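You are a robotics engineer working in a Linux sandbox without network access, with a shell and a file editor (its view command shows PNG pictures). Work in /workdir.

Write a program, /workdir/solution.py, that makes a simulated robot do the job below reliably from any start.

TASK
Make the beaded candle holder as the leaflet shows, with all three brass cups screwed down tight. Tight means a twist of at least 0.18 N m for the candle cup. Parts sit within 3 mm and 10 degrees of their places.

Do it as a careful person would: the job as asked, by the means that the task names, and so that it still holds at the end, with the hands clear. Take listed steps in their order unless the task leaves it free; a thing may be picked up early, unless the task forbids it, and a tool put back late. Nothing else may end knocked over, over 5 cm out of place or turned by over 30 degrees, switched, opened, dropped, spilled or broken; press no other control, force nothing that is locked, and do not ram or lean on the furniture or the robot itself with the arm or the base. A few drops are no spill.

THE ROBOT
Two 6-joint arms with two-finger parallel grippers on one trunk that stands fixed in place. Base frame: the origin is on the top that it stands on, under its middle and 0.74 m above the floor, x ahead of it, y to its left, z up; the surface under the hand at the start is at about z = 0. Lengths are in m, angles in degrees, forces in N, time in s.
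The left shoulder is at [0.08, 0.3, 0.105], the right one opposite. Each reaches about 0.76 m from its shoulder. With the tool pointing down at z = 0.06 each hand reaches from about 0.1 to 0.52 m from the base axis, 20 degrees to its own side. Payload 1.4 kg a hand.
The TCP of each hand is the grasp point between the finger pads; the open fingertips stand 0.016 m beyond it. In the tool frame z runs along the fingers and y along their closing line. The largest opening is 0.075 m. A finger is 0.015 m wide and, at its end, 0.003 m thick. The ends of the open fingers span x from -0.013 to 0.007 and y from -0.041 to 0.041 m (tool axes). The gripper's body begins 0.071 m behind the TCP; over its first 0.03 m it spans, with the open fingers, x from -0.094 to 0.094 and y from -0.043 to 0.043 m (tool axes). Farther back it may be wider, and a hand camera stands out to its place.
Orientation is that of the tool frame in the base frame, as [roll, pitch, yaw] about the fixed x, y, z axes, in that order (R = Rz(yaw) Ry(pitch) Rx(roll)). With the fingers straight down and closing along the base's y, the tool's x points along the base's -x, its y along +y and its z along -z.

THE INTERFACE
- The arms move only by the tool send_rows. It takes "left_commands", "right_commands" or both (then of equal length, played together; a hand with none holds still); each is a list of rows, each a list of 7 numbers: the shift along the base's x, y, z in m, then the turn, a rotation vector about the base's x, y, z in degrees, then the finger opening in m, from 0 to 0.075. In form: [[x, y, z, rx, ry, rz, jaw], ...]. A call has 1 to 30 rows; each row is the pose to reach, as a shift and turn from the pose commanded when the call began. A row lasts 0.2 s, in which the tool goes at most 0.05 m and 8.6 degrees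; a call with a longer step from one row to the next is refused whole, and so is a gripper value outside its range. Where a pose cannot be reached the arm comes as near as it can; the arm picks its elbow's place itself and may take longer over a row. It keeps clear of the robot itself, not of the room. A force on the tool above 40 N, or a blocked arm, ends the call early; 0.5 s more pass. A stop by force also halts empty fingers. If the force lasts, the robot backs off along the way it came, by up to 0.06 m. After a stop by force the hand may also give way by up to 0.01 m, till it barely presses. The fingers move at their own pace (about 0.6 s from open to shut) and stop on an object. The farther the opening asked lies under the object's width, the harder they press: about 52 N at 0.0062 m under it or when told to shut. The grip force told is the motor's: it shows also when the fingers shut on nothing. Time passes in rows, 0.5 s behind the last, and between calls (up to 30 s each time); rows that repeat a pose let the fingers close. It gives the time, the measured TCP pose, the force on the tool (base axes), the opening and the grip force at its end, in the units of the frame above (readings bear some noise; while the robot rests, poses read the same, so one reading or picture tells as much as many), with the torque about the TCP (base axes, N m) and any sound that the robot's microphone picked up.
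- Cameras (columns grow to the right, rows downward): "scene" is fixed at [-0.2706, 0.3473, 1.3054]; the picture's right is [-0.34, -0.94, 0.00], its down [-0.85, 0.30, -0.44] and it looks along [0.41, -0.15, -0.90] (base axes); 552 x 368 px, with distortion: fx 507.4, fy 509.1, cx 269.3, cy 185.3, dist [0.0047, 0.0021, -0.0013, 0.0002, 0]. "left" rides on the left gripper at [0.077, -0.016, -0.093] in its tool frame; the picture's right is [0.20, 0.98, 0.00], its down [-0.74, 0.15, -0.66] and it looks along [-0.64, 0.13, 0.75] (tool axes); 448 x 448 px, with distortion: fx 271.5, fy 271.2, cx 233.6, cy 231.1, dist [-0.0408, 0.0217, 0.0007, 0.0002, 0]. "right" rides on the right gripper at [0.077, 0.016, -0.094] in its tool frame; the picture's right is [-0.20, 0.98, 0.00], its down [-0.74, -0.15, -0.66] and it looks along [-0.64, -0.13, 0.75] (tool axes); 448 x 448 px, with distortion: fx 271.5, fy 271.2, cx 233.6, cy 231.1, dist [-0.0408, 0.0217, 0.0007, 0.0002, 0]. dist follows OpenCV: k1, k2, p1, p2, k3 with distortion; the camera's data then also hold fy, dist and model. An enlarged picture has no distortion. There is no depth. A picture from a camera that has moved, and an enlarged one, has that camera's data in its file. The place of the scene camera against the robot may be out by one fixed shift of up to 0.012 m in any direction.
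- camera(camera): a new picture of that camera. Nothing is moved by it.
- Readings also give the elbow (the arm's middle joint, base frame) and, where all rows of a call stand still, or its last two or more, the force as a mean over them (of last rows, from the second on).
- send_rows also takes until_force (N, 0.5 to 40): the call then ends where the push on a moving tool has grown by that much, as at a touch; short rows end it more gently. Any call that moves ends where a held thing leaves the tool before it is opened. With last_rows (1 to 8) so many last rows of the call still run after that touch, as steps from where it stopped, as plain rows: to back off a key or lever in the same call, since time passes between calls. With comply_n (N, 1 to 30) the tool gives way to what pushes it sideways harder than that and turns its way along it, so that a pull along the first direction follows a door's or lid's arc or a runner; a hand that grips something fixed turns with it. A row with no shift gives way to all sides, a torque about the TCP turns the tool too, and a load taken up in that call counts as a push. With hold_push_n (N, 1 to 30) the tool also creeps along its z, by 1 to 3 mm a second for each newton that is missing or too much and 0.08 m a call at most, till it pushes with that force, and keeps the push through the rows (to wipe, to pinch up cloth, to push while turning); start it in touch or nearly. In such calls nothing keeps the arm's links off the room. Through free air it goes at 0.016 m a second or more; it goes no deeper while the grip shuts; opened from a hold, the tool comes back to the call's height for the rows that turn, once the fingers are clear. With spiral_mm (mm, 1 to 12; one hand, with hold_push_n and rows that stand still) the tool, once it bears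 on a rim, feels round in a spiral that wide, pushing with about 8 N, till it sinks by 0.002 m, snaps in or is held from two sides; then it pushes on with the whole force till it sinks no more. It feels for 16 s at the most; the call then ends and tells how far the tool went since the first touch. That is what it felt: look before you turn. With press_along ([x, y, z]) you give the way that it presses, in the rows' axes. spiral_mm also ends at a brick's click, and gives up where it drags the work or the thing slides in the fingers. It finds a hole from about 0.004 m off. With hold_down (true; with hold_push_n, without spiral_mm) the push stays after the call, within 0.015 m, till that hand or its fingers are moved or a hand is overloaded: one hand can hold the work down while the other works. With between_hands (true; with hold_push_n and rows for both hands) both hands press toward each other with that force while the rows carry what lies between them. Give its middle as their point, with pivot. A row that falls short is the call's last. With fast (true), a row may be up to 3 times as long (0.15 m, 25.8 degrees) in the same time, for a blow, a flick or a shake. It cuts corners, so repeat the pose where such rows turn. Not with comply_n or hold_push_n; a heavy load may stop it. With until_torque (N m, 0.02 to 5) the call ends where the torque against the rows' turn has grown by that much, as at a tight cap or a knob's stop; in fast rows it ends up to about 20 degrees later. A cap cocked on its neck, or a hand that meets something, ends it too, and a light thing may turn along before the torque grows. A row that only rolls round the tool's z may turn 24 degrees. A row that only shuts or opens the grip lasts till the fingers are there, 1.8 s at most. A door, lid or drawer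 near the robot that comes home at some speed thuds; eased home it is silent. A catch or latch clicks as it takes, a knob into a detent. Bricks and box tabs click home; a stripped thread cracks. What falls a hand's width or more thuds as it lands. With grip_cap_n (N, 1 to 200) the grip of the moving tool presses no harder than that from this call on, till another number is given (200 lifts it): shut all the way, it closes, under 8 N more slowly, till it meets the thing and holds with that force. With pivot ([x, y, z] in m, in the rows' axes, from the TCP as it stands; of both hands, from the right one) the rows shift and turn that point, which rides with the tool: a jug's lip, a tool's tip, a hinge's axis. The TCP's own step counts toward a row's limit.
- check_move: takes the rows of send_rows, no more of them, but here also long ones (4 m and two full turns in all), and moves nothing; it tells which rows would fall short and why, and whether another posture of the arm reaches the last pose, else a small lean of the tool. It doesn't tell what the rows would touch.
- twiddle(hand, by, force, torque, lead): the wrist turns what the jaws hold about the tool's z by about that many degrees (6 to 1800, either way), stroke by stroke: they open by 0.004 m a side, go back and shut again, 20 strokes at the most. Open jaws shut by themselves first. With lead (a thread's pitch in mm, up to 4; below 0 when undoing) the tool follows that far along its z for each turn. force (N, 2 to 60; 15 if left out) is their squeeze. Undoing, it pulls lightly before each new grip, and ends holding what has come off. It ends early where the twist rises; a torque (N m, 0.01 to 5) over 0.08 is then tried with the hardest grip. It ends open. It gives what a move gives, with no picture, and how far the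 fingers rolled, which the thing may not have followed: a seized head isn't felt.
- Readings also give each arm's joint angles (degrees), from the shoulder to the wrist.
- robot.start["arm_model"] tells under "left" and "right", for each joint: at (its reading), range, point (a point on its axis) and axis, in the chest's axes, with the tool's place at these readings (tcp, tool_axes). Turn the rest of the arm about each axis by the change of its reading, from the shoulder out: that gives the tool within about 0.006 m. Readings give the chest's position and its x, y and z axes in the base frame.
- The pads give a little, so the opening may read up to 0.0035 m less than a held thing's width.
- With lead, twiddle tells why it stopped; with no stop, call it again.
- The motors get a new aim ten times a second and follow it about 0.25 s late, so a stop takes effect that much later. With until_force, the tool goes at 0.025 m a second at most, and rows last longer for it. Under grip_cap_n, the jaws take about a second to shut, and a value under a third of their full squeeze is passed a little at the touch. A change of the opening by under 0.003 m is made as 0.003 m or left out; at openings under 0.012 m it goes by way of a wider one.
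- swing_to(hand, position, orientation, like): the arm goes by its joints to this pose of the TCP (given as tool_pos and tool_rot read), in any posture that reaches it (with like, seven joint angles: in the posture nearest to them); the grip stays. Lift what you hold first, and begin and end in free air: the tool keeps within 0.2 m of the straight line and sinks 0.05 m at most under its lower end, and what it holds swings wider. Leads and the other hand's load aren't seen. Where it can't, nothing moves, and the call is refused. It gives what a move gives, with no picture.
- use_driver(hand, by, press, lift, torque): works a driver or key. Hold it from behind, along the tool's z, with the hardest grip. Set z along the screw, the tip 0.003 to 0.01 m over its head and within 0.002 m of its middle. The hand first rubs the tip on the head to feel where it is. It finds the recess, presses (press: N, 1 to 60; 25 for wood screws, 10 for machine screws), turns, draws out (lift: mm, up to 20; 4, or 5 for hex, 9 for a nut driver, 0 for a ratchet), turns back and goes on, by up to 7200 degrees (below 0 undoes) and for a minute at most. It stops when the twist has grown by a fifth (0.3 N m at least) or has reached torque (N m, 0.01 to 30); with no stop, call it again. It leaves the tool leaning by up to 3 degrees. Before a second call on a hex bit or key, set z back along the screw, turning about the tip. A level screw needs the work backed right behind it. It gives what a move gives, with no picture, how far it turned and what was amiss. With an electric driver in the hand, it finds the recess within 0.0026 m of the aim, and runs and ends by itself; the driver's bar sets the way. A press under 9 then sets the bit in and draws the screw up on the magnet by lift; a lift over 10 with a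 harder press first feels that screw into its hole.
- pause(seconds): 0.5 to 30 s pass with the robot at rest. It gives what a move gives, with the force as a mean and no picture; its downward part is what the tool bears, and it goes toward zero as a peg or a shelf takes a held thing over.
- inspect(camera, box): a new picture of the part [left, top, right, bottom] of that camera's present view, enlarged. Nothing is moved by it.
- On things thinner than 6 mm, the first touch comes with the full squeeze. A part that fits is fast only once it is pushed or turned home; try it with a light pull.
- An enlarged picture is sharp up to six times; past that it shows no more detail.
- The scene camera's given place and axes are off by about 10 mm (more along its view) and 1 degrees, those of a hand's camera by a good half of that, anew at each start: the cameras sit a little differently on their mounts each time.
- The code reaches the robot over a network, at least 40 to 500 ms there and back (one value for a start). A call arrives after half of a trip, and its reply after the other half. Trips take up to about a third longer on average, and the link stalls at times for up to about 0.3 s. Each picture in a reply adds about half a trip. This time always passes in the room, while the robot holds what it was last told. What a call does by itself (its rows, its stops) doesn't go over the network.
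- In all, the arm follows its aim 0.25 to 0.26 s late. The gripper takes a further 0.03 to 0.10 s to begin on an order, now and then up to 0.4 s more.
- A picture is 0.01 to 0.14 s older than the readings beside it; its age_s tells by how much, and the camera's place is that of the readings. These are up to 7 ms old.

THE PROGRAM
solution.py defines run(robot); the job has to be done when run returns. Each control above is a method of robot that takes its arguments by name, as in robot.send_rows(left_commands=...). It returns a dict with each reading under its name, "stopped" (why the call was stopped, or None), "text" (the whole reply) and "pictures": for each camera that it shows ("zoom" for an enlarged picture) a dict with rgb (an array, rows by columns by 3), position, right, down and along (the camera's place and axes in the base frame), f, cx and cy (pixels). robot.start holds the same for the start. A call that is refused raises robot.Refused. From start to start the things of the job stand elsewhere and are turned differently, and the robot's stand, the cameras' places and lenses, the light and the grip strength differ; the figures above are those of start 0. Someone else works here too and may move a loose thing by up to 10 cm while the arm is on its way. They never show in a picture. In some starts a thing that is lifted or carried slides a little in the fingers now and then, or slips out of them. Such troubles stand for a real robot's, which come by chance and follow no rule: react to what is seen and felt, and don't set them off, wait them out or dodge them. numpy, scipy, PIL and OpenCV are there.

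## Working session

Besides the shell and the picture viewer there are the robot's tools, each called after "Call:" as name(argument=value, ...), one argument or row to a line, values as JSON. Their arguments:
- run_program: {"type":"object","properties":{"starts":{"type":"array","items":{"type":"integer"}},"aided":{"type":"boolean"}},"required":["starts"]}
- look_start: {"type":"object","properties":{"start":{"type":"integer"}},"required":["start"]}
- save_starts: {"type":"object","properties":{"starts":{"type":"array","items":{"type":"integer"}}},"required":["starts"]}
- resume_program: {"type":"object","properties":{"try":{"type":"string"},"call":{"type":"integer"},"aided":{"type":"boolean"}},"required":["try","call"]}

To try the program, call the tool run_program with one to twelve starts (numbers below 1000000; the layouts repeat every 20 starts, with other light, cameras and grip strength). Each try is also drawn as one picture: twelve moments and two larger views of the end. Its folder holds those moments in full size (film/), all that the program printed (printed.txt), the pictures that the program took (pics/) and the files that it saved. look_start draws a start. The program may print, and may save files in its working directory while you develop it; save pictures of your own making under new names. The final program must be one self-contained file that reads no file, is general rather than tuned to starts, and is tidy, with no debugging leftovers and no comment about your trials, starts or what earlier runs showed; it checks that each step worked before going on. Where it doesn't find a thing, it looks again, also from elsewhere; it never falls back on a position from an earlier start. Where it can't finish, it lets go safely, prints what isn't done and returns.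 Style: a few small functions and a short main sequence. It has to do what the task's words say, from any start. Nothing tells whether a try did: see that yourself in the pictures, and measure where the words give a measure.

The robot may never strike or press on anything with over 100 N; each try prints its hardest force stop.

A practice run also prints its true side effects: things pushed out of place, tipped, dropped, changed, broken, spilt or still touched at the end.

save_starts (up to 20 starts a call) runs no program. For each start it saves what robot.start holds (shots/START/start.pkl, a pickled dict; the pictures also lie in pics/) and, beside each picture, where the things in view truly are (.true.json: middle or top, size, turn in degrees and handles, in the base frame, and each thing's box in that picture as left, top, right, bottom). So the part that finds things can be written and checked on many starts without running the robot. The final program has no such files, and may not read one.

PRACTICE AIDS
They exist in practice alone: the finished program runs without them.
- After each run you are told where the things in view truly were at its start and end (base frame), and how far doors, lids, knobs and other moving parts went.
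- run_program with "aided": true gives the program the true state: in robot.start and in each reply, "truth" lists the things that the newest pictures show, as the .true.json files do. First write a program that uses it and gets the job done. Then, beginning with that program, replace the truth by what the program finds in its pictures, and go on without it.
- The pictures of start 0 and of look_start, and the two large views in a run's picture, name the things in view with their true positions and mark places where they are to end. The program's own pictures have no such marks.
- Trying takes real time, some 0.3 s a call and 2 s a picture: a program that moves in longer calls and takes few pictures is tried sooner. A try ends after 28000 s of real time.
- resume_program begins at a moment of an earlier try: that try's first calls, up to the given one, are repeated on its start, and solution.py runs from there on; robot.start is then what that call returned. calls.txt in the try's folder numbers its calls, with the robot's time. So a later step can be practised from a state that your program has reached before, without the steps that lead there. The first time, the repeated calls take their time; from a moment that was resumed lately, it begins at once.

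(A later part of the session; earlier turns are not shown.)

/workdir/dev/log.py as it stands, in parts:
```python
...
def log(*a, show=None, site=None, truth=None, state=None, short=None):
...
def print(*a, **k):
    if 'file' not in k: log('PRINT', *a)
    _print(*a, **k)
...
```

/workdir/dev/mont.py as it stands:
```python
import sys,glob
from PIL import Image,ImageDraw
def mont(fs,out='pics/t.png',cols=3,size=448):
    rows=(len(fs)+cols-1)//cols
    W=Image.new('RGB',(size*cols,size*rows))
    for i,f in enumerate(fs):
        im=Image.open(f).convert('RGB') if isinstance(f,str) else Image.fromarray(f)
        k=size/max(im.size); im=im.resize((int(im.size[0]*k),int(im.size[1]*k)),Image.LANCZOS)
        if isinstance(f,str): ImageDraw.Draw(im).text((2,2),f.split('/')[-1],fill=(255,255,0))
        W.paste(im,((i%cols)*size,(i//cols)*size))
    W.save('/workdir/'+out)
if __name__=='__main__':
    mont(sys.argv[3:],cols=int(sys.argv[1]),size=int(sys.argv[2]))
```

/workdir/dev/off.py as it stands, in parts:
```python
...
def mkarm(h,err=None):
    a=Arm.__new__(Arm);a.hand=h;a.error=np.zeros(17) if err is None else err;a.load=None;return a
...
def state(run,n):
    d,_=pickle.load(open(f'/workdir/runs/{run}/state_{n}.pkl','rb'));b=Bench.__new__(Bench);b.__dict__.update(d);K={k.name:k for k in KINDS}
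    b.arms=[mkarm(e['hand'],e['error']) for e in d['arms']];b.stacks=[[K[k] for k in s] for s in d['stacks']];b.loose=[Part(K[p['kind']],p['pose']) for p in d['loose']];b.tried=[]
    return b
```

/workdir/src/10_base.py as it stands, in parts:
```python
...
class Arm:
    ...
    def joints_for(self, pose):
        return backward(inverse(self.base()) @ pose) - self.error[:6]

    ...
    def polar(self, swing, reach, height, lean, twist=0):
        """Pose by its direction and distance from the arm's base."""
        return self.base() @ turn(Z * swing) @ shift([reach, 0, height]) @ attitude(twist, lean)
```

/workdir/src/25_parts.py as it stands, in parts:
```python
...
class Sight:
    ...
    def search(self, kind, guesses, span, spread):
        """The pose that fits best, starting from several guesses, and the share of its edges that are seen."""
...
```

```bash
cd /workdir && awk '$1>=355 && $1<=475' runs/029_start10/log.txt | cut -c1-260; sed -n '425,442p' runs/029_start10/calls.txt | cut -c1-400
```

```text
355   load [-0.4 -0.2 7.6] [-0.4 -0.2 -1.8] 0.46 0.92 0.0289
358   load [-0.3 -2.5 7.7] [0.1 -2.3 0.2] 0.14 0.85 0.0289
358   site [2.4 -1.7 1.2] [0.2 0.5 0.9] 328 260 0.43
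362   site [2.1 -0.7 1.5] [0.4 0.5 1.0] 322 228 0.50
363   load [0.1 -2.0 7.0] [0.4 0.5 -0.8] 0.17 0.85 0.0289
363   site [2.0 -1.0 1.8] [0.4 0.6 1.1] 653 401 0.51
363   est [3.1 -0.9 8.0] [-0.0 1.2 6.7] [0.2 0.4 6.5] [0.2 0.7 6.1] -40.06 TRUE [3.0 -1.0 5.0] 1 112.00 foot [355.0 135.0 -90.0]
367   aligned [-0.9 -0.9 5.2] TRUE [2.0 -2.0 3.0] 1 113.00 foot [355.0 135.0 -90.0]
368   push [1.2 -3.8 -0.2] 9.67 [3.8 -2.2 7.3] TRUE [4.0 -4.0 -1.0] 9 107.00 foot [355.0 135.0 -90.0]
369   push [2.9 -5.1 -2.7] 16.88 [0.1 0.0 7.3] TRUE [5.0 -6.0 -2.0] 17 104.00 foot [355.0 135.0 -90.0]
371   load [-0.4 -1.4 7.3] [-0.5 0.6 0.3] 21.35 0.91 0.0281
371   bottom [-2.3 0.6 -4.9] TRUE [2.0 -3.0 -6.0] 20 104.00 foot [355.0 135.0 -90.0]
373   load [-1.0 -2.0 6.7] [-0.6 -0.6 -0.6] 0.21 0.90 0.0281
376   load [-0.7 -2.7 5.3] [0.3 -0.7 -1.4] 9.95 0.79 0.0281
376   site [1.8 -2.5 2.9] [-0.2 -0.3 3.1] 154 108 0.42
379   site [2.9 -1.1 1.6] [0.3 0.7 0.9] 191 145 0.48
380   load [-1.5 -1.9 7.2] [-0.7 0.8 1.9] 9.65 0.95 0.0281
380   site [2.3 -1.4 2.5] [0.6 0.6 1.7] 334 131 0.88
380   est [3.5 -2.6 8.8] [2.2 -0.5 6.0] [-0.6 -1.0 7.2] [0.3 -0.2 6.4] -40.06 TRUE [3.0 -2.0 6.0] 8 107.00 foot [355.0 135.0 -90.0]
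384   aligned [2.0 0.2 3.9] TRUE [3.0 -0.0 3.0] 1 105.00 foot [355.0 135.0 -90.0]
385   push [5.7 -2.8 0.7] 10.44 [-0.4 0.1 3.7] TRUE [7.0 -3.0 -0.0] 2 105.00 foot [355.0 135.0 -90.0]
386   push [9.7 -5.8 -1.4] 18.76 [0.2 0.0 2.4] TRUE [10.0 -6.0 -2.0] 2 105.00 foot [355.0 135.0 -90.0]
388   load [-1.6 -2.5 6.6] [-0.2 -0.7 -0.7] 0.53 0.94 0.0281
388   bottom [2.9 -1.0 0.9] TRUE [5.0 -1.0 -0.0] 1 105.00 foot [355.0 135.0 -90.0]
390   load [-1.4 -2.4 6.5] [0.3 0.2 -0.0] 3.00 0.95 0.0281
393   load [-1.3 -2.5 6.7] [0.1 -0.2 0.2] 0.34 0.92 0.0281
393 PRINT Trouble: the faceted bead does not go onto the rod
397   lower [-0.8 -0.7 1.0] [-0.3 1.5 1.6] 
397 stand [279.2 79.3 28.0] 11.68
429 right hand out of reach, approached as far as the arm can: row 1 (row 1: joint 4 at its end (1 is at the shoulder); short by 0.008 m and 2.0 degrees)
431 right hand out of reach, approached as far as the arm can: row 6 (row 6: joint 4 at its end (1 is at the shoulder); short by 0.009 m and 3.0 degrees)
433 right hand out of reach, approached as far as the arm can: row 6 (row 6: joint 4 at its end (1 is at the shoulder); short by 0.018 m and 5.0 degrees)
435 right hand out of reach, approached as far as the arm can: row 4 (row 4: joint 4 at its end (1 is at the shoulder); short by 0.021 m and 5.0 degrees)
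437 right hand out of reach, approached as far as the arm can: row 5 (row 5: joint 4 at its end (1 is at the shoulder); short by 0.007 m and 3.0 degrees)
439 right hand out of reach, approached as far as the arm can: row 4 (row 4: joint 4 at its end (1 is at the shoulder); short by 0.014 m and 5.0 degrees)
439 PRINT Trouble: the arm fell short
469 right hand out of reach, approached as far as the arm can: row 3 (row 3: joint 4 at its end (1 is at the shoulder); short by 0.003 m and 1.0 degrees)
472 right hand out of reach, approached as far as the arm can: row 3 (row 3: joint 4 at its end (1 is at the shoulder); short by 0.016 m and 5.0 degrees)
472 PRINT Trouble: the arm fell short
425 683.2 s send_rows
426 683.4 s camera
427 688.2 s send_rows
428 689.5 s send_rows
429 690.3 s send_rows
430 690.5 s camera
431 692.5 s send_rows
432 692.6 s camera
433 694.6 s send_rows
434 694.8 s camera
435 696.3 s send_rows
436 696.5 s camera
437 698.3 s send_rows
438 698.4 s camera
439 700.0 s send_rows
440 701.1 s send_rows
441 703.0 s send_rows
442 705.1 s send_rows
```

```bash
cd /workdir && cat > dev/t31.py <<'E'
import sys,glob,re,numpy as np
vec=lambda s:np.array([float(x) for x in s.split()])
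rows=[]
for d in sorted(sum((glob.glob(f'/workdir/runs/{a}*') for a in sys.argv[1:]),[])):
    for l in open(d+'/log.txt'):
        w=l.split()
        if len(w)<2: continue
        if w[1]=='STEP': kind=w[3] if w[2]=='candle' else w[2];rod=int(w[-1])
        if w[1]=='pick': hand=w[4]
        V=[vec(x) for x in re.findall(r'\[(.*?)\]',l)] if w[1] in('est','aligned','push','bottom') else []
        if w[1]=='est':
            h=np.radians(float(l.split('TRUE')[0].split()[-1]));M=np.array([[np.cos(h),np.sin(h),0],[-np.sin(h),np.cos(h),0],[0,0,1]])
        if w[1]=='aligned' and len(V)>1: cur=[d.split('start')[1],w[0],kind,rod,hand,M@V[0],M@V[1],[]];rows.append(cur)
        if w[1]=='push' and len(V)>2: cur[-1].append((M@V[0],M@V[2],float(l.split(']')[1].split()[0])))
for r in sorted(rows,key=lambda r:r[6][0]):
    if len(r[7])>1 or abs(r[6][:2]).max()>1.7: print(*r[:5],'est',r[5].round(1),'true',r[6].round(1),*['-> %s %s p%.0f'%(p[0].round(1),p[1].round(1),p[2]) for p in r[7]])
ok=[r for r in rows if len(r[7])==1]
print(len(rows),len(ok),'drift',np.mean([r[7][0][0]-r[5] for r in ok],0),'pressed',np.percentile([r[7][0][2] for r in ok],[10,50,90]))
E
python dev/t31.py 029
```

```text
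11 976 cup 1 left est [-0.9  0.7  4. ] true [-2.7  0.7  5. ] -> [ 1.4  0.2 -5.6] [ 0.  0. -5.] p2
2 540 faceted 2 left est [-0.4  0.3  3.6] true [-2.2 -0.5  4. ] -> [ 1.8 -0.1 -8. ] [-0.8 -0.7 -8. ] p2
4 270 round 2 right est [-0.6 -0.7  4.9] true [-2.2 -0.5  6. ] -> [ 0.6 -1.  -9.3] [-0.8 -0.7 -8. ] p1
13 268 large 2 right est [-0.4 -0.5  2.3] true [-2.2 -0.6  2.5] -> [ 0.9 -0.8 -8.3] [-0.8 -0.7 -7.5] p2
3 494 cup 0 left est [-0.6 -0.1  3.1] true [-1.9 -0.5  4. ] -> [ 1.6  0.  -3. ] [ 0.  0. -2.] p5 -> [ 2.4  1.3 -6. ] [ 0.  0. -5.] p7
14 432 cup 0 left est [0.  0.  5.2] true [-1.9 -0.5  6. ] -> [ 1.5  0.8 -5.4] [-1.  -0.3 -4. ] p2
5 222 disc 1 right est [-0.8  1.3  2.2] true [-1.9  1.1  2. ] -> [ -0.2   0.3 -10.4] [ -0.5   0.8 -11. ] p-0
7 464 cup 0 left est [-0.5 -0.5  3.3] true [-1.9 -0.6  4. ] -> [ 1.4 -0.  -6.2] [ 0.  0. -5.] p2
9 181 small 0 left est [-0.2 -0.4  2.7] true [-1.7 -1.   3.5] -> [ 0.9 -0.4 -8.7] [-0.9 -0.5 -8.5] p1
14 205 small 0 left est [-0.5  0.9  3.7] true [-1.5  1.7  3.5] -> [ 0.6 -0.4 -5.7] [-0.3  1.  -5.5] p4 -> [  0.8   0.4 -13.3] [ -0.3   1.  -13.5] p1
11 450 round 1 left est [-1.1  0.4  1.8] true [-1.3  0.6  1. ] -> [ 0.7  0.2 -5.4] [ 0.  0. -6.] p5 -> [  0.8  -0.8 -12.8] [  0.3  -0.9 -13. ] p2
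5 562 cup 1 left est [-0.5 -2.   3.3] true [-1.3 -1.8  5. ] -> [ 1.  -1.2 -3.8] [ 0.5 -0.9 -2. ] p4 -> [ 1.5 -1.1 -7.3] [ 0.  0. -5.] p5
16 183 small 0 left est [-0.   0.5  3.7] true [-1.2  1.9  4.5] -> [ 0.8  0.2 -8. ] [-1.1  0.9 -7.5] p2
7 637 cup 2 left est [-1.9 -0.2  5.7] true [-1.   0.4  5. ] -> [-1.1 -1.1 -3.8] [ 0.4  0.4 -5. ] p4 -> [-0.7 -0.4 -3.9] [ 0.4  0.4 -5. ] p8
9 611 cup 1 right est [ 0.4 -0.2  4. ] true [-0.8 -0.7  4. ] -> [ 0.9  0.1 -2.9] [-0.8 -0.7 -2. ] p5 -> [ 1.9 -0.3 -5.7] [-0.8 -0.7 -5. ] p7
11 353 small 0 left est [-0.3 -0.9  3.2] true [-0.5 -2.2  2.5] -> [ 1.   0.1 -7.8] [-0.7 -1.2 -8.5] p2
8 504 cup 1 left est [ 0.  -0.3  4.3] true [-0.4  0.9  4. ] -> [ 0.9 -0.3 -1.9] [ 0.9  0.4 -2. ] p6 -> [ 1.4 -0.3 -5.6] [ 0.  0. -5.] p8
16 314 disc 2 left est [0.4 0.  4.4] true [0. 0. 5.] -> [ 1.4 -0.3 -3.1] [ 1.4 -0.1 -2. ] p7 -> [  1.1  -0.  -17.7] [  0.6  -0.8 -17. ] p-1
3 701 cup 2 left est [ 0.2 -0.4  4.9] true [0. 0. 4.] -> [ 0.4 -0.8 -0.9] [ 0.  0. -2.] p7 -> [ 0.8 -0.9 -4.7] [ 0.  0. -5.] p10
9 642 cup 2 right est [0.3 0.4 3.3] true [0. 0. 6.] -> [ 0.8 -0.  -3.8] [ 0.6  0.8 -1. ] p4 -> [-0.3 -0.  -7.6] [ 0.  0. -5.] p5
14 496 cup 2 left est [-0.   0.5  3.8] true [0.1 1.4 4. ] -> [ 0.3 -0.4 -2.3] [ 0.  0. -2.] p6 -> [ 0.3 -0.6 -5.7] [-0.7 -0.7 -5. ] p8
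3 434 faceted 2 left est [-0.3  0.7  3.2] true [0.1 1.4 3. ] -> [ 0.   0.3 -1.2] [ 0.8  0.7 -2. ] p9 -> [ -0.1   1.  -15.9] [  0.8   0.7 -17. ] p3
3 128 large 1 right est [ 0.1 -0.4  5.4] true [ 0.3 -2.2  4.5] -> [ 0.1 -0.2 -1.3] [ 0.3 -2.2 -1.5] p9 -> [ -0.3   0.6 -18.5] [  0.6  -0.8 -18.5] p0
14 92 large 0 left est [ 0.6 -1.4  4. ] true [ 0.5 -1.9  3.5] -> [-0.  -0.6 -8.9] [ 0.3 -1.  -9.5] p1
11 1488 cup 2 right est [0.  0.3 5.4] true [ 0.6 -0.8  5. ] -> [ 0.8  0.5 -0.7] [ 0.6 -0.8 -1. ] p7 -> [ 0.5  1.6 -5.1] [ 0.  0. -5.] p10
11 648 small 2 left est [-1.1  0.1  5.2] true [ 0.7 -0.7  1.5] -> [ 1.5 -0.3  3.9] [ 2.8 -0.1  1.5] p14 -> [ 8.2  0.8 -6.9] [ 9.2  0.2 -8.5] p16
11 515 faceted 2 left est [-0.3  0.6  3.3] true [0.7 0.7 3. ] -> [ 0.6  0.1 -2.3] [ 1.4 -0.1 -2. ] p8 -> [  0.3  -0.  -15.6] [  0.7   0.7 -15. ] p2
11 612 small 2 left est [-0.6  0.   5.7] true [0.7 0.7 3.5] -> [ 4.5 -0.2 -2.2] [ 5.   0.4 -3.5] p8 -> [ 7.8 -0.1 -6.9] [ 8.5  1.  -8.5] p11
14 368 faceted 2 left est [1.5 0.9 3.9] true [0.8 2.1 3. ] -> [ 0.3  0.4 -8.9] [ 0.1  1.4 -9. ] p1
8 158 large 2 right est [-0.5 -0.5  4.6] true [ 1.4 -0.3  1.5] -> [-1.8 -0.7 -4. ] [-0.8 -0.5 -6.5] p6 -> [ -1.4  -0.9 -14.8] [  0.5  -0.8 -17.5] p1
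11 314 large 2 right est [ 0.3 -0.2  3.1] true [ 1.4 -0.2  3.5] -> [ 1.7  0.9 -6.3] [ 2.3  1.9 -5.5] p4 -> [  1.1   1.  -11.5] [  2.3   1.9 -10.5] p2
5 355 faceted 2 right est [-0.2  0.4  2.4] true [ 1.4 -0.1  1. ] -> [-0.3  0.5 -1.8] [ 0.8  0.6 -2. ] p8 -> [ 0.4  0.2 -2.3] [ 0.8  0.6 -2. ] p16
9 245 round 2 left est [-0.5 -1.   5. ] true [1.4 0.1 4. ] -> [ 0.3 -0.7  0.4] [ 2.8  0.3 -1. ] p10 -> [ 3.5 -0.6 -3.6] [ 5.  -0.2 -3. ] p16
9 310 disc 2 left est [-0.2 -0.4  3.1] true [1.4 0.1 1. ] -> [ 2.3  0.2 -4.7] [ 3.5  1.  -7. ] p5 -> [ 2.4  0.4 -4.9] [ 2.8  0.3 -7. ] p10
13 708 cup 2 left est [-0.1  0.2  3.7] true [1.5 1.4 3. ] -> [-0.6 -0.2 -1.1] [ 0.7  0.7 -1. ] p7 -> [-1.2 -1.7 -5.7] [-0.7 -0.7 -5. ] p9
7 607 cup 2 left est [-0.1  0.5  5.6] true [1.8 1.8 4. ] -> [2.3 0.1 1.3] [4.  1.2 0. ] p9 -> [5.6 0.5 0.6] [ 5.4 -0.3  0. ] p18
7 622 cup 2 left est [1.8 0.  2.9] true [1.8 0.4 2. ] -> [ 5.2 -0.8  0.6] [ 4.7 -1.   0. ] p8 -> [7.  0.1 0.9] [ 6.1 -1.   0. ] p17
5 468 faceted 2 right est [ 0.  -0.2  2.5] true [ 2.  -0.9  2. ] -> [-1.1 -0.5 -8.6] [ 0.6 -0.8 -9. ] p1
11 630 small 2 left est [ 2.2 -0.5  3.9] true [ 2.1 -0.8  4.5] -> [ 6.1 -0.8 -0.4] [5.  0.4 1.5] p9 -> [ 9.   1.2 -9.2] [ 7.1  1.  -7.5] p10
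9 441 faceted 2 left est [ 0.2 -0.1  2.1] true [ 2.2 -0.5  1. ] -> [ 0.7 -0.2 -0.1] [ 2.2 -0.5 -1. ] p10 -> [ -1.2   0.6 -20.4] [  0.   0. -21.] p-0
11 1103 cup 2 left est [2.3 0.3 5.5] true [2.2 2.  2. ] -> [ 3.1 -1.5 -0.3] [ 1.4 -0.1 -4. ] p8 -> [ 3.3 -1.1 -1. ] [ 1.4 -0.1 -4. ] p14
10 384 faceted 2 left est [1.4 1.4 3.9] true [2.3 1.9 3. ] -> [6.2 1.5 0.7] [7.3 2.2 0. ] p10 -> [11.2  1.8 -1.4] [11.5  1.8 -2. ] p19
13 723 cup 2 left est [ 2.2 -0.3  3.1] true [2.6 1.1 4. ] -> [ 3.1 -1.1 -1.2] [4. 1. 0.] p7 -> [ 2.9 -0.9 -1.7] [3.3 0.3 0. ] p13
5 370 faceted 2 right est [ 2.  -0.3  2.6] true [ 2.8 -0.3  2. ] -> [ 2.2 -0.1 -1.4] [ 2.8 -0.3 -1. ] p9 -> [ 5.1 -0.1 -3.4] [ 5.   0.2 -2. ] p15
10 367 faceted 2 left est [-0.1 -1.3  5.2] true [ 2.8 -0.2  3. ] -> [ 3.4 -2.1 -0.2] [ 5.6 -0.5 -1. ] p10 -> [ 5.5 -2.  -2.7] [ 7.7 -1.4 -2. ] p17
11 781 small 2 left est [-0.4 -0.1  3.5] true [ 2.8 -0.1 -1.5] -> [ 3.7  0.2 -3.4] [ 5.   0.5 -6.5] p6 -> [ 3.7 -0.  -4. ] [ 5.   0.5 -7.5] p12
11 1088 cup 2 left est [0.1 0.1 5.1] true [2.9 1.3 3. ] -> [-0.  -0.4  1.1] [2.2 0.6 0. ] p9 -> [ 3.7 -0.4  0.1] [ 4.2 -0.2 -1. ] p17
11 1119 cup 2 left est [-1.7  0.5  4.6] true [2.9 1.3 1. ] -> [2.2 0.2 2.2] [5.1 1.9 0. ] p10 -> [10.2  0.   0. ] [10.   0.9 -2. ] p18
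11 798 small 2 left est [ 2.3 -0.2  6.8] true [ 5.6 -0.3 -0.5] -> [ 7.7 -0.3  5.2] [10.6  0.2 -1.5] p15 -> [12.2 -1.1 -1.9] [14.9 -0.1 -8.5] p23
11 665 small 2 left est [4.5 1.  4.9] true [5.7 1.1 3.5] -> [ 6.4  1.  -5.9] [ 7.2  2.5 -7.5] p4 -> [ 6.4  1.2 -6.1] [ 7.2  2.5 -7.5] p8
163 126 drift [  0.35688625  -0.02398864 -13.08888889] pressed [-1.315  0.96   2.255]
```

```bash
cd /workdir && cat > dev/t32.py <<'E'
exec(open('/workdir/dev/off.py').read())
for d in sorted(glob.glob('runs/029*')):
    b=state(d.split('/')[1],68)
    for a in b.arms:
        print(d[9:],a.hand[0],a.error[:6].round(1),(a.error[6:9]*1e3).round(0),a.error[9:11].round(1),(a.error[11:14]*1e3).round(0),a.error[14:].round(1),a.joints_for(a.polar(10,.2,.24,21))[3].round(1),a.joints_for(a.polar(10,.15,.165,3))[3].round(1))
a=mkarm('left');print(a.joints_for(a.polar(10,.2,.24,21)),a.joints_for(a.polar(10,.15,.165,3)))
E
python dev/t32.py; awk '$1>=150 && $1<=180' runs/029_start10/log.txt | cut -c1-260
```

```text
start10 l [-0.   0.6 -0.5 -0.6  1.4  1.2] [ 4. -0.  0.] [-0.1 -0.3] [ 3. -3. -3.] [ 0.4  0.2 -0.6] 85.5 85.8
start10 r [ 0.1  0.7 -0.2 -3.5  0.   0.6] [-5.  0.  5.] [-0.6 -0.3] [ 9.  2. -4.] [ 0.6  0.2 -0. ] 88.4 88.7
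start11 l [-0.1  0.3 -0.1  3.5  0.8  0.2] [ 3.  3. -4.] [ 0.3 -1. ] [-5. -7. 12.] [0.4 0.2 0.5] 81.4 81.7
start11 r [0.1 0.6 0.1 2.  1.  2.9] [-1. -3. -0.] [-0.7 -0.9] [ 1. -7.  0.] [ 0.1 -0.  -0.2] 82.9 83.2
start13 l [ 0.4 -0.1 -0.8  6.5 -1.3 -1. ] [ 18.   3. -11.] [ 0.4 -0.4] [ 2. -1. -0.] [0.2 0.3 0.7] 78.4 78.7
start13 r [-0.   0.4 -0.7 -1.7 -0.5  3.2] [-16.  -3.   2.] [-0.5 -0.3] [ 4.  2. -4.] [ 0.2 -0.4  0.5] 86.6 86.9
start14 l [-0.1 -0.3 -0.2  3.1 -0.2  1.6] [ 6.  2. -5.] [ 0.1 -0.5] [ 3. -4. -5.] [0.3 0.1 0. ] 81.8 82.1
start14 r [ 0.2  0.3  0.   0.  -0.1  0.9] [-5. -2.  2.] [-0.5 -0.3] [ 2.  0. -7.] [ 0.   0.1 -0.3] 84.9 85.2
start16 l [-0.4  0.6 -0.2  0.1  0.6  2.1] [ 2. -1. -3.] [-0.  -1.2] [-2. -3.  1.] [ 0.6  0.9 -0.1] 84.7 85.1
start16 r [ 0.5  0.9 -0.3 -0.5 -2.   2.3] [-3.  0.  1.] [-0.5 -0.7] [-1. -4.  5.] [0.1 0.6 0.2] 85.4 85.7
start2 l [-0.1  0.4 -0.6  1.4  2.7  0.1] [ 3. -0. -4.] [ 0.1 -0.7] [ 1. -2. -1.] [-0.1  0.3 -0.3] 83.5 83.8
start2 r [ 0.2  0.3 -0.  -1.8  1.1  0.4] [-3. -1.  4.] [-0.4 -0.1] [3. 3. 4.] [0.3 0.4 0.7] 86.7 87.0
start3 l [-0.2 -0.4 -0.1  1.5  0.9  2.2] [ 3. -2. -2.] [ 0.  -0.2] [ 4. -3.  3.] [0.9 0.5 0.6] 83.4 83.7
start3 r [ 0.2  0.9 -0.1 -0.2 -0.9 -1.9] [-2.  2.  4.] [-0.7 -0.7] [ 5.  8. -0.] [ 0.3 -0.1  0.4] 85.1 85.4
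start4 l [ 0.2  0.5 -0.3  0.3 -0.5 -2.6] [ 3.  2. -1.] [ 0.2 -0.9] [-5. -1. -7.] [ 0.3 -0.1 -0.1] 84.6 84.9
start4 r [-0.1  0.3 -0.4 -1.   0.8 -0.4] [-3. -2.  2.] [-0.8 -0.5] [-3.  6.  2.] [-0.2  0.2 -0.6] 85.9 86.2
start5 l [ 0.   0.1 -0.3 -0.7 -0.4 -1.4] [-6.  2. -1.] [ 0.1 -0.7] [ 0.  2. -2.] [ 0.3  0.3 -0.4] 85.6 85.9
start5 r [-0.2  0.5  0.3  1.7  0.3 -0.6] [ 6. -2.  1.] [-0.7 -0.6] [ 2.  1. -7.] [0.  0.5 0.1] 83.2 83.5
start7 l [ 0.4  0.1  0.2 -2.1 -0.3  0.8] [-0.  1.  0.] [ 0.2 -0.8] [ 4. -3.  2.] [ 0.2  0.3 -0.1] 87.0 87.4
start7 r [-0.4  0.5 -0.7 -1.5  1.7 -4.6] [ 0. -0.  1.] [-0.5 -0.5] [ 6.  5. -8.] [ 0.3  0.3 -0.1] 86.3 86.7
start8 l [ 0.2  0.7 -0.3  0.6  0.7  0.9] [ 3.  2. -3.] [ 0.1 -1.3] [ 5. -3. -4.] [ 0.2  0.3 -0.3] 84.3 84.6
start8 r [-0.1  0.9 -0.4 -1.4  1.8  0.2] [-3. -2.  2.] [-0.3 -0.6] [  5.  -7. -13.] [ 0.2 -0.5  0.4] 86.3 86.6
start9 l [ 0.3  0.6 -0.8  1.1  0.1 -2.4] [ 2.  3. -3.] [ 0.3 -0.7] [2. 6. 8.] [-0.1  0.3  0.1] 83.8 84.1
start9 r [-0.3  0.6 -0.6 -0.7  2.4 -0.7] [-2. -4.  2.] [-0.7 -0.5] [-3. -5. -3.] [ 0.2 -0.2  0.1] 85.6 85.9
[ 10.     -18.5997  92.7053  84.8943  -0.       0.    ] [ 10.     -18.8685 110.6487  85.2198  -0.       0.    ]
151   load [0.1 -0.1 5.5] [0.9 -0.3 -1.1] 0.27 0.87 0.0365
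151   site [-1.5 -0.3 1.1] [-0.2 0.4 -0.3] 309 241 0.31
155   site [-1.6 -0.3 1.1] [-0.3 0.4 -0.4] 323 251 0.34
156   load [1.0 0.3 7.1] [0.8 0.4 1.6] 0.36 0.83 0.0365
156   site [-1.7 -0.4 1.5] [-0.3 0.5 -0.4] 633 485 0.31
156   est [-1.4 1.4 6.2] [-0.4 1.4 5.1] [-0.5 1.3 5.1] [-0.5 1.3 4.7] 48.50 TRUE [-1.0 1.0 5.5] 0 -158.00 foot [355.0 135.0 -90.0]
160   aligned [-0.0 0.7 6.2] TRUE [-1.0 -0.0 8.5] 1 -158.00 foot [355.0 135.0 -90.0]
161   push [0.4 0.3 -12.3] -2.24 [-2.3 -2.3 -2.2] TRUE [0.0 -0.0 -9.5] 0 -158.00 foot [355.0 135.0 -90.0]
162   load [0.6 -0.7 5.6] [-0.4 -1.0 -1.5] 0.21 0.86 0.0365
162   bottom [0.8 -0.8 -10.8] TRUE [0.0 -1.0 -9.5] 0 -158.00 foot [355.0 135.0 -90.0]
162   slide 72.69 116.31
163   lower [1.0 -0.5 1.7] [-4.3 -4.0 -2.1] 
164   lower [0.9 -0.4 2.2] [2.7 3.0 1.7] 
169   site [-1.9 -0.0 0.9] [-0.2 0.4 -0.2] 312 243 0.33
170   find large bead [1.8 0.6 -1.0] 0.11 0.80
170 SEEN large bead 2 [1.8 0.6 -1.0]
170 STEP small bead 0
172 right hand out of reach, approached as far as the arm can: row 14 (row 14: joint 4 at its end (1 is at the shoulder); short by 0.011 m and 2.0 degrees)
174   find small bead [1.6 -1.9 2.5] 74.27 0.89
177   find small bead [0.6 1.2 1.3] 74.06 0.88
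177 pick small bead left [524.2 379.3 12.9] 1.31 34.93 45.11
```

```bash
cd /workdir && awk '($1>=96 && $1<=102) || ($1>=158 && $1<=192) || ($1>=245 && $1<=330) || ($1>=524 && $1<=530)' runs/029_start11/log.txt | cut -c1-200; echo; awk '$1>=1120' runs/029_start11/log.txt | cut -c1-200
```

```text
96   site [2.9 -1.1 0.9] [-0.1 -0.2 -0.3] 115 107 0.22
97   find large bead [-1.3 -0.3 1.0] 0.0646 0.77
97 SEEN large bead 0 [-1.3 -0.3 1.0]
97 STEP large bead 1
100   find large bead [13.8 8.4 14.3] 33.27 0.24
100 PRINT Trouble: the large bead is not where it was
159   site [-0.3 0.6 1.5] [-0.0 0.0 -0.0] 228 194 0.21
160   find large bead [-2.1 9.2 -5.8] 7.20 0.18
164   find large bead [-1.8 0.8 -0.2] 94.29 0.63
167   find large bead [-6.2 -2.0 2.3] 84.44 0.85
167 pick large bead right [532.0 -193.2 19.0] 1.62 35.59 56.37
173   lower [0.8 -0.6 0.7] [-1.4 -0.3 0.6] 
176   load [-1.2 -0.0 7.1] [-1.2 -0.0 0.1] 0.15 0.81 0.0363
181   lower [1.3 0.7 1.5] [-1.1 0.0 0.3] 
182   lower [-0.0 -0.1 0.6] [1.0 0.6 1.7] 
182 stand [280.0 -220.1 21.1] 29.35
188   find large bead [11.5 -9.8 14.5] 21.61 0.43
188 PRINT Trouble: the large bead is not where it was
245   find large bead [8.9 -0.5 1.8] 14.25 0.15
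247   site [-0.3 0.7 1.5] [0.0 -0.0 -0.1] 228 203 0.21
248   find large bead [-5.9 8.2 -3.2] 10.88 0.15
254   find large bead [-0.9 -1.0 4.3] 0.10 0.88
254 pick large bead left [371.1 -133.0 28.5] 4.31 25.00 4.75
260   lower [-0.3 -0.3 0.7] [1.0 -1.2 0.1] 
263   load [2.9 1.1 10.8] [2.9 1.1 3.8] 0.28 0.89 0.0352
267   load [2.6 1.2 11.2] [-0.4 0.1 0.5] 0.0229 0.86 0.0352
267   site [1.9 -1.0 1.7] [-0.1 -0.2 0.0] 257 234 0.25
271   site [1.5 -0.7 1.0] [-0.2 -0.0 -0.0] 165 165 0.13
272   load [3.1 0.9 11.0] [0.5 -0.3 -0.2] 0.24 0.91 0.0352
272   site [1.7 -0.8 1.6] [-0.1 0.0 -0.0] 422 316 0.38
272   est [2.1 -1.4 9.6] [0.4 -0.6 8.0] [0.6 -0.9 8.6] [0.4 -0.6 8.0] -30.19 TRUE [1.0 -1.0 8.5] 0 -66.00 foot [355.0 135.0 -90.0]
276   aligned [0.0 0.3 3.3] TRUE [0.0 0.0 2.5] 0 -66.00 foot [355.0 135.0 -90.0]
277   push [0.3 0.6 -10.0] 0.0182 [0.8 -0.1 0.5] TRUE [0.0 1.0 -10.5] 0 -66.00 foot [355.0 135.0 -90.0]
278   load [2.9 1.0 10.9] [-0.1 0.1 -0.1] 0.23 0.91 0.0352
278   bottom [0.4 0.7 -9.8] TRUE [0.0 1.0 -10.5] 0 -66.00 foot [355.0 135.0 -90.0]
278   slide 72.17 72.17
279   lower [0.4 0.1 3.3] [-0.8 0.1 1.0] 
280   lower [0.1 -0.1 -0.9] [3.4 -0.9 1.6] 
285   site [1.9 -0.3 1.7] [-0.2 -0.2 0.1] 250 227 0.22
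286   find large bead [-0.6 0.8 0.4] 0.21 0.79
286 SEEN large bead 1 [-0.6 0.8 0.4]
286 STEP large bead 2
291   find large bead [-4.4 -2.5 4.5] 49.47 0.88
295   find large bead [-1.5 -0.1 2.6] 49.40 0.72
295 pick large bead right [252.0 -204.6 19.0] 2.59 16.51 65.62
300   lower [1.2 0.1 -0.8] [-0.4 -1.2 2.8] 
303   load [1.0 0.3 6.1] [1.0 0.3 -0.9] 5.52 0.78 0.0354
306   load [0.4 0.6 6.0] [-0.6 0.3 -0.1] 14.07 0.75 0.0354
306   site [0.3 0.6 2.4] [-0.4 0.3 0.1] 313 247 0.36
310   site [0.2 0.3 1.9] [-0.2 0.5 0.2] 318 269 0.31
311   load [0.4 0.5 6.1] [-0.0 -0.1 0.1] 21.37 0.72 0.0354
311   site [-0.3 -0.3 3.2] [-0.5 0.5 0.0] 631 498 0.35
311   est [-2.1 6.0 11.1] [-2.9 4.9 8.8] [-3.2 5.3 9.2] [-2.6 5.6 8.0] 51.14 TRUE [1.0 1.0 8.5] 12 16.00 foot [355.0 135.0 -90.0]
314   aligned [0.3 0.1 3.1] TRUE [1.0 1.0 3.5] 13 15.00 foot [355.0 135.0 -90.0]
315   push [0.4 1.9 -6.3] 3.66 [1.0 0.6 0.9] TRUE [0.0 3.0 -5.5] 13 15.00 foot [355.0 135.0 -90.0]
316   push [-0.1 1.5 -11.5] 2.17 [-1.2 -0.6 -0.3] TRUE [0.0 3.0 -10.5] 13 15.00 foot [355.0 135.0 -90.0]
317   load [0.2 0.3 6.3] [-0.2 -0.2 0.2] 2.42 0.72 0.0354
317   bottom [-0.4 1.4 -11.5] TRUE [0.0 3.0 -10.5] 13 15.00 foot [355.0 135.0 -90.0]
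317   slide 72.74 116.38
318   lower [0.4 -0.7 4.0] [0.6 0.6 -0.1] 
323   site [0.1 0.1 2.1] [-0.3 0.5 0.0] 314 262 0.26
324   find large bead [0.3 -0.1 -0.9] 0.15 0.79
324 SEEN large bead 2 [0.3 -0.1 -0.9]
324 STEP small bead 0
329   find small bead [5.4 0.2 3.3] 0.23 0.91
524   site [1.4 -0.4 2.3] [0.0 0.1 0.7] 293 213 0.41
525   find faceted bead [1.0 -1.0 -0.7] 1.20 0.75
525 SEEN faceted bead 2 [1.0 -1.0 -0.7]
525 STEP small bead 2
528   find small bead [0.9 1.6 1.7] 36.28 0.60
528 PRINT Trouble: the small bead is not where it was

1120   push [1.8 -1.3 2.2] 9.99 [0.3 -0.2 3.5] TRUE [5.0 -2.0 -0.0] 1 5.00 foot [355.0 135.0 -90.0]
1121   push [7.6 -6.8 -0.0] 17.70 [0.3 0.6 3.3] TRUE [8.0 -6.0 -2.0] 12 -5.00 foot [355.0 135.0 -90.0]
1123   load [-3.2 1.6 5.2] [-7.2 1.1 -10.1] 151.07 0.65 0.0255
1123   bottom [10.8 -8.5 46.8] TRUE [6.0 -4.0 -2.0] 14 -5.00 foot [355.0 135.0 -90.0]
1125   load [-2.9 2.3 4.9] [0.3 0.7 -0.2] 1.00 0.63 0.0255
1125 PRINT Trouble: the rod is out of reach
1130   lower [-0.0 0.8 4.8] [1.1 -2.0 1.5] 
1130 stand [260.0 60.8 39.6] 91.97
1180   foot [342.1 140.1 0.0] 0.22 [346.0 138.0 0.2]
1180   site [-3.0 2.0 1.6] [0.4 0.5 -0.1] 3007 1954 0.50
1180   foot [342.5 140.4 0.0] 0.16
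1183   site [2.3 -2.3 2.2] [-0.4 0.0 -0.2] 294 210 0.50
1184   find candle cup [1.2 -2.2 -0.6] 4.69 0.24
1186   site [3.0 -1.2 1.4] [-0.2 0.7 0.5] 346 165 0.74
1187   find candle cup [-6.0 2.9 8.7] 5.49 0.26
1189   site [3.5 -4.6 0.8] [0.0 -0.2 0.0] 149 117 0.42
1190   find candle cup [-6.5 -9.4 -9.0] 5.81 0.26
1193   find candle cup [-0.2 14.7 1.5] 54.06 0.50
1193 PRINT Trouble: the candle cup is not where it was
1242   foot [342.5 140.4 0.0] 0.16 [346.0 138.0 0.2]
1242   site [-3.1 2.0 1.5] [0.4 0.5 0.0] 2991 1966 0.50
1242   foot [342.4 140.4 0.0] 0.16
1245   site [2.7 -2.6 2.0] [-0.4 0.1 -0.3] 322 232 0.51
1246   find candle cup [-0.5 0.8 1.1] 4.04 0.24
1248   site [1.9 -1.1 1.4] [-0.3 1.0 -0.1] 317 158 0.71
1249   find candle cup [-3.3 1.6 8.6] 7.41 0.25
1251   site [3.4 -4.5 0.6] [0.1 0.2 0.5] 238 154 0.59
1252   find candle cup [-2.2 -11.3 -9.8] 4.90 0.23
1255   find candle cup [1.8 -1.3 3.7] 45.98 0.48
1255 PRINT Trouble: the candle cup is not where it was
1304   foot [342.4 140.4 0.0] 0.16 [346.0 138.0 0.2]
1304   site [-2.9 2.1 1.6] [0.4 0.5 -0.0] 2991 1934 0.50
1304   foot [342.6 140.5 0.0] 0.15
1307   site [2.4 -2.3 2.0] [-0.4 0.1 -0.2] 320 226 0.49
1308   find candle cup [3.2 -1.9 -1.1] 4.68 0.23
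1310   site [3.7 -1.2 1.4] [-0.2 0.6 0.9] 370 193 0.68
1311   find candle cup [2.8 -5.7 7.8] 3.39 0.35
1313   site [3.2 -4.4 0.9] [-0.1 -0.1 0.0] 148 109 0.48
1314   find candle cup [-4.7 -13.5 -10.3] 7.53 0.29
1320   find candle cup [0.8 0.4 -2.4] 49.11 0.72
1320 PRINT Trouble: the candle cup cannot be grasped
1370   foot [342.6 140.5 0.0] 0.15 [346.0 138.0 0.1]
1370   site [-2.9 1.9 1.2] [0.2 0.5 -0.1] 2758 1912 0.49
1370   foot [342.6 140.1 0.0] 0.0524
1373   site [2.9 -1.6 2.2] [-0.3 0.0 0.0] 303 211 0.51
1374   find candle cup [-2.1 -1.5 7.7] 3.24 0.20
1376   site [3.3 -1.2 1.3] [-0.2 0.9 0.9] 370 198 0.64
1377   find candle cup [1.0 4.8 8.0] 5.88 0.27
1379   site [3.1 -3.7 0.9] [-0.1 -0.0 -0.0] 146 104 0.50
1380   find candle cup [-7.0 -10.4 -8.6] 5.63 0.26
1386   find candle cup [0.7 0.5 -1.5] 46.29 0.83
1392   find candle cup [6.2 -2.2 -5.9] 30.14 0.69
1392 pick candle cup left [288.9 106.3 26.6] -2.00 13.73 102.75
1398   lower [6.5 -0.8 11.4] [-5.3 5.1 24.1] 
1399 PRINT Trouble: the candle cup is not in the fingers
1400 PRINT Trouble: the arm fell short
1450   foot [342.6 140.1 0.0] 0.0524 [346.0 138.0 0.1]
1450   site [-2.7 1.7 1.5] [0.3 0.5 0.1] 2555 1759 0.48
1450   foot [342.8 140.1 0.0] 0.14
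1453   site [2.6 -2.1 1.8] [-0.4 0.1 -0.3] 316 218 0.53
1454   find candle cup [1.0 -3.1 -0.7] 4.87 0.22
1456   site [2.8 -0.9 1.2] [-0.2 0.9 0.2] 346 173 0.70
1457   find candle cup [-6.3 3.2 8.6] 5.68 0.26
1459   site [3.4 -4.3 0.9] [-0.1 -0.0 0.0] 148 108 0.47
1460   find candle cup [2.9 4.7 1.7] 5.44 0.21
1463   find candle cup [0.4 -1.4 2.7] 44.82 0.88
1469   find candle cup [-0.0 -0.3 1.9] 45.78 0.82
1469 pick candle cup right [266.4 88.3 31.1] 1.67 6.87 73.11
1475   lower [-0.4 0.0 0.7] [0.5 1.7 0.2] 
1478   load [3.2 -0.1 16.8] [-2.5 -0.1 0.6] 0.93 0.83 0.0265
1482   load [3.6 0.8 17.2] [0.4 0.8 0.4] 0.37 0.84 0.0265
1482   site [1.2 -0.3 1.9] [0.3 0.3 -0.1] 713 461 0.54
1485   site [1.5 -0.7 1.6] [0.4 0.4 -0.0] 690 422 0.56
1486   load [3.7 0.3 16.1] [0.1 -0.4 -1.0] 0.72 0.86 0.0265
1486   site [1.4 -0.5 1.8] [0.3 0.4 -0.1] 1408 830 0.55
1486   est [1.8 -0.8 9.4] [0.1 -0.0 7.5] [-0.3 0.6 7.9] [-0.2 0.3 7.7] 51.17 TRUE [1.0 -0.0 8.0] 2 -177.00 foot [356.0 135.0 -90.0]
1488   aligned [-0.2 0.2 5.4] TRUE [1.0 -0.0 5.0] 2 -177.00 foot [356.0 135.0 -90.0]
1489   push [0.1 1.0 -0.7] 7.23 [0.3 2.3 3.6] TRUE [1.0 -0.0 -1.0] 1 -177.00 foot [356.0 135.0 -90.0]
1490   push [-0.9 1.4 -5.1] 10.03 [0.3 -0.1 3.3] TRUE [0.0 -0.0 -5.0] 0 -176.00 foot [356.0 135.0 -90.0]
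1492   load [4.1 -0.1 17.1] [0.4 -0.4 1.0] 2.90 0.78 0.0265
1492   bottom [-1.2 0.0 -6.0] TRUE [-1.0 -0.0 -5.0] 0 -176.00 foot [356.0 135.0 -90.0]
1492   range 100.00
1493   stroke 50.01 [-10.0 0.0 6.0] [-1.2 -2.1 -1.7] 0.0265 [0.5 -0.4 -1.1]  TRUE [-1.0 -0.0 -5.0] 0 137.00 foot [356.0 135.0 -90.0]
1498   site [1.8 0.5 1.0] [0.6 0.3 0.2] 735 461 0.54
1499   find candle cup [-1.5 -0.1 4.1] 2.14 0.85
1499 SEEN candle cup 2 [-1.5 -0.1 4.1]
1502 END 2601.30
```

```bash
cd /workdir && for s in 13 7 8 2 11 14; do echo "== $s"; grep 'foot \[' runs/029_start$s/log.txt | grep TRUE | python -c "
import sys,re
p=None
for l in sys.stdin:
    f=re.search(r'foot \[(.*?)\]',l)[1]
    if f!=p: print(l.strip()[:190])
    p=f
"; done; grep -h -A0 'step' runs/029_start13/log.txt | cut -c1-160
```

```text
== 13
107   est [0.8 -1.1 9.9] [-0.1 -0.1 8.2] [0.1 -0.9 9.1] [0.0 -0.5 8.2] -16.03 TRUE [0.0 -1.0 8.5] 0 -86.00 foot [355.0 135.0 -90.0]
722   est [-2.5 -2.1 9.0] [1.2 -1.2 6.1] [0.9 -1.3 6.6] [0.9 -1.2 6.3] -43.46 TRUE [2.6 -1.0 7.0] 1 -101.00 foot [353.0 135.0 -91.0]
741   push [-0.9 0.1 -4.6] 3.37 [-0.2 -0.9 2.9] TRUE [-0.4 -0.0 -5.0] 0 -101.00 foot [352.0 135.0 -91.0]
== 7
85   est [1.8 -0.6 10.1] [0.7 -0.5 9.1] [0.7 -0.8 9.7] [0.7 -0.6 9.2] -16.57 TRUE [1.0 -1.0 8.5] 0 101.00 foot [305.0 135.0 -90.0]
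579    step 0.22 15.98 [-0.5 0.9 1.5] 0.0259 TRUE [0.0 0.0 -9.0] 0 29.00 foot [306.0 135.0 -90.0]
580    step 0.14 11.96 [-1.3 3.1 -1.0] 0.0259 TRUE [0.0 0.0 -9.0] 0 25.00 foot [307.0 134.0 -91.0]
609   push [4.3 -3.6 0.6] 17.58 [-0.8 0.6 6.1] TRUE [3.6 -4.0 -0.0] 1 -105.00 foot [308.0 134.0 -91.0]
638   push [-1.6 0.0 -3.8] 4.16 [0.8 0.6 4.2] TRUE [0.6 -0.0 -5.0] 0 -106.00 foot [307.0 134.0 -91.0]
641   bottom [-1.9 1.2 -4.3] TRUE [-0.4 -0.0 -5.0] 0 -106.00 foot [308.0 134.0 -91.0]
== 8
87   est [1.4 -1.4 8.7] [0.2 -1.3 7.6] [-0.1 -1.7 8.2] [-0.1 -1.6 8.0] -5.55 TRUE [0.0 -1.0 7.5] 0 94.00 foot [305.0 185.0 -90.0]
477    step 0.35 43.47 [0.5 -1.5 -2.7] 0.0262 TRUE [-0.6 0.0 -9.0] 0 135.00 foot [306.0 185.0 -91.0]
== 2
89   est [2.0 -0.9 7.7] [0.6 -0.5 6.4] [1.0 -1.1 6.7] [0.8 -0.8 6.2] -13.56 TRUE [1.0 -1.0 6.5] 0 43.00 foot [355.0 135.0 -90.0]
== 11
87   est [1.0 -0.5 7.5] [-1.2 0.2 6.3] [-1.0 0.0 6.4] [-1.2 0.1 6.5] -14.48 TRUE [-1.0 0.0 5.5] 0 88.00 foot [355.0 135.0 -90.0]
802   bottom [2.4 -11.4 -0.5] TRUE [8.0 -10.0 -7.5] 180 -149.00 foot [353.0 135.0 -90.0]
911   est [3.9 1.8 8.1] [1.3 0.6 6.9] [2.3 0.9 7.3] [2.7 1.4 6.3] 51.23 TRUE [2.0 1.0 7.5] 2 -127.00 foot [355.0 135.0 -90.0]
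1486   est [1.8 -0.8 9.4] [0.1 -0.0 7.5] [-0.3 0.6 7.9] [-0.2 0.3 7.7] 51.17 TRUE [1.0 -0.0 8.0] 2 -177.00 foot [356.0 135.0 -90.0]
== 14
88   est [1.7 2.2 7.6] [-0.2 2.3 6.3] [0.1 2.8 6.7] [0.4 2.7 5.6] -14.98 TRUE [0.0 1.0 5.5] 0 36.00 foot [355.0 135.0 -90.0]
561   stroke 1024.22 [2.0 -24.0 4.0] [-2.2 0.6 -1.1] 0.0260 [-2.9 -1.3 0.7]  TRUE [0.0 -0.0 -8.0] 0 174.00 foot [355.0 134.0 -90.0]
588    step -0.0400 25.73 [0.6 -1.4 0.8] 0.0375 TRUE [0.0 0.0 -5.0] 0 -56.00 foot [355.0 135.0 -90.0]
589    step 0.0500 22.26 [0.6 -1.8 2.1] 0.0375 TRUE [0.0 0.0 -5.0] 0 -56.00 foot [355.0 135.0 -90.0]
590    step 0.0600 19.02 [1.3 -2.2 0.8] 0.0375 TRUE [0.0 0.0 -5.0] 0 -56.00 foot [355.0 135.0 -90.0]
591    step 0.0600 16.46 [1.4 -4.0 1.0] 0.0375 TRUE [0.0 0.0 -5.0] 0 -56.00 foot [355.0 135.0 -90.0]
592    step 0.0500 13.28 [0.9 -1.8 0.9] 0.0375 TRUE [0.0 0.0 -5.0] 0 -56.00 foot [355.0 135.0 -90.0]
593    step 0.0500 10.37 [2.6 -3.5 2.0] 0.0375 TRUE [0.0 0.0 -5.0] 0 -56.00 foot [355.0 135.0 -90.0]
594    step 0.0400 7.46 [0.3 -1.9 1.6] 0.0375 TRUE [0.0 0.0 -5.0] 0 -56.00 foot [355.0 135.0 -90.0]
--
669    step 0.13 26.46 [-0.8 -1.3 0.9] 0.0260 TRUE [0.0 0.0 -9.0] 0 -1.00 foot [355.0 135.0 -90.0]
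670    step 0.22 22.93 [-1.6 -0.5 1.4] 0.0260 TRUE [0.0 0.0 -9.0] 0 -4.00 foot [355.0 135.0 -90.0]
671    step 0.22 19.14 [-1.2 -0.9 2.5] 0.0260 TRUE [0.0 0.0 -9.0] 0 -8.00 foot [355.0 135.0 -90.0]
672    step 0.27 16.35 [-1.4 -0.9 2.6] 0.0260 TRUE [0.0 0.0 -9.0] 0 -11.00 foot [355.0 135.0 -90.0]
673    step 0.47 14.00 [-0.7 -2.3 4.6] 0.0257 TRUE [0.0 0.0 -9.0] 0 -13.00 foot [355.0 135.0 -90.0]
674    step 0.36 10.34 [0.4 -2.5 5.5] 0.0257 TRUE [1.0 0.0 -9.0] 0 -17.00 foot [355.0 135.0 -90.0]
```

```bash
cd /workdir && R=runs/029_start11; python dev/mont.py 4 380 $R/fit_0100.jpg $R/fit_0164.jpg $R/fit_0188.jpg $R/fit_0306.jpg $R/fit_0311.jpg $R/fit_0528.jpg $R/fit_1123.jpg $R/fit_1193.jpg $R/fit_1255.jpg $R/fit_1392.jpg $R/site_0777.jpg $R/site_0793.jpg
```

```text
(no output)
```

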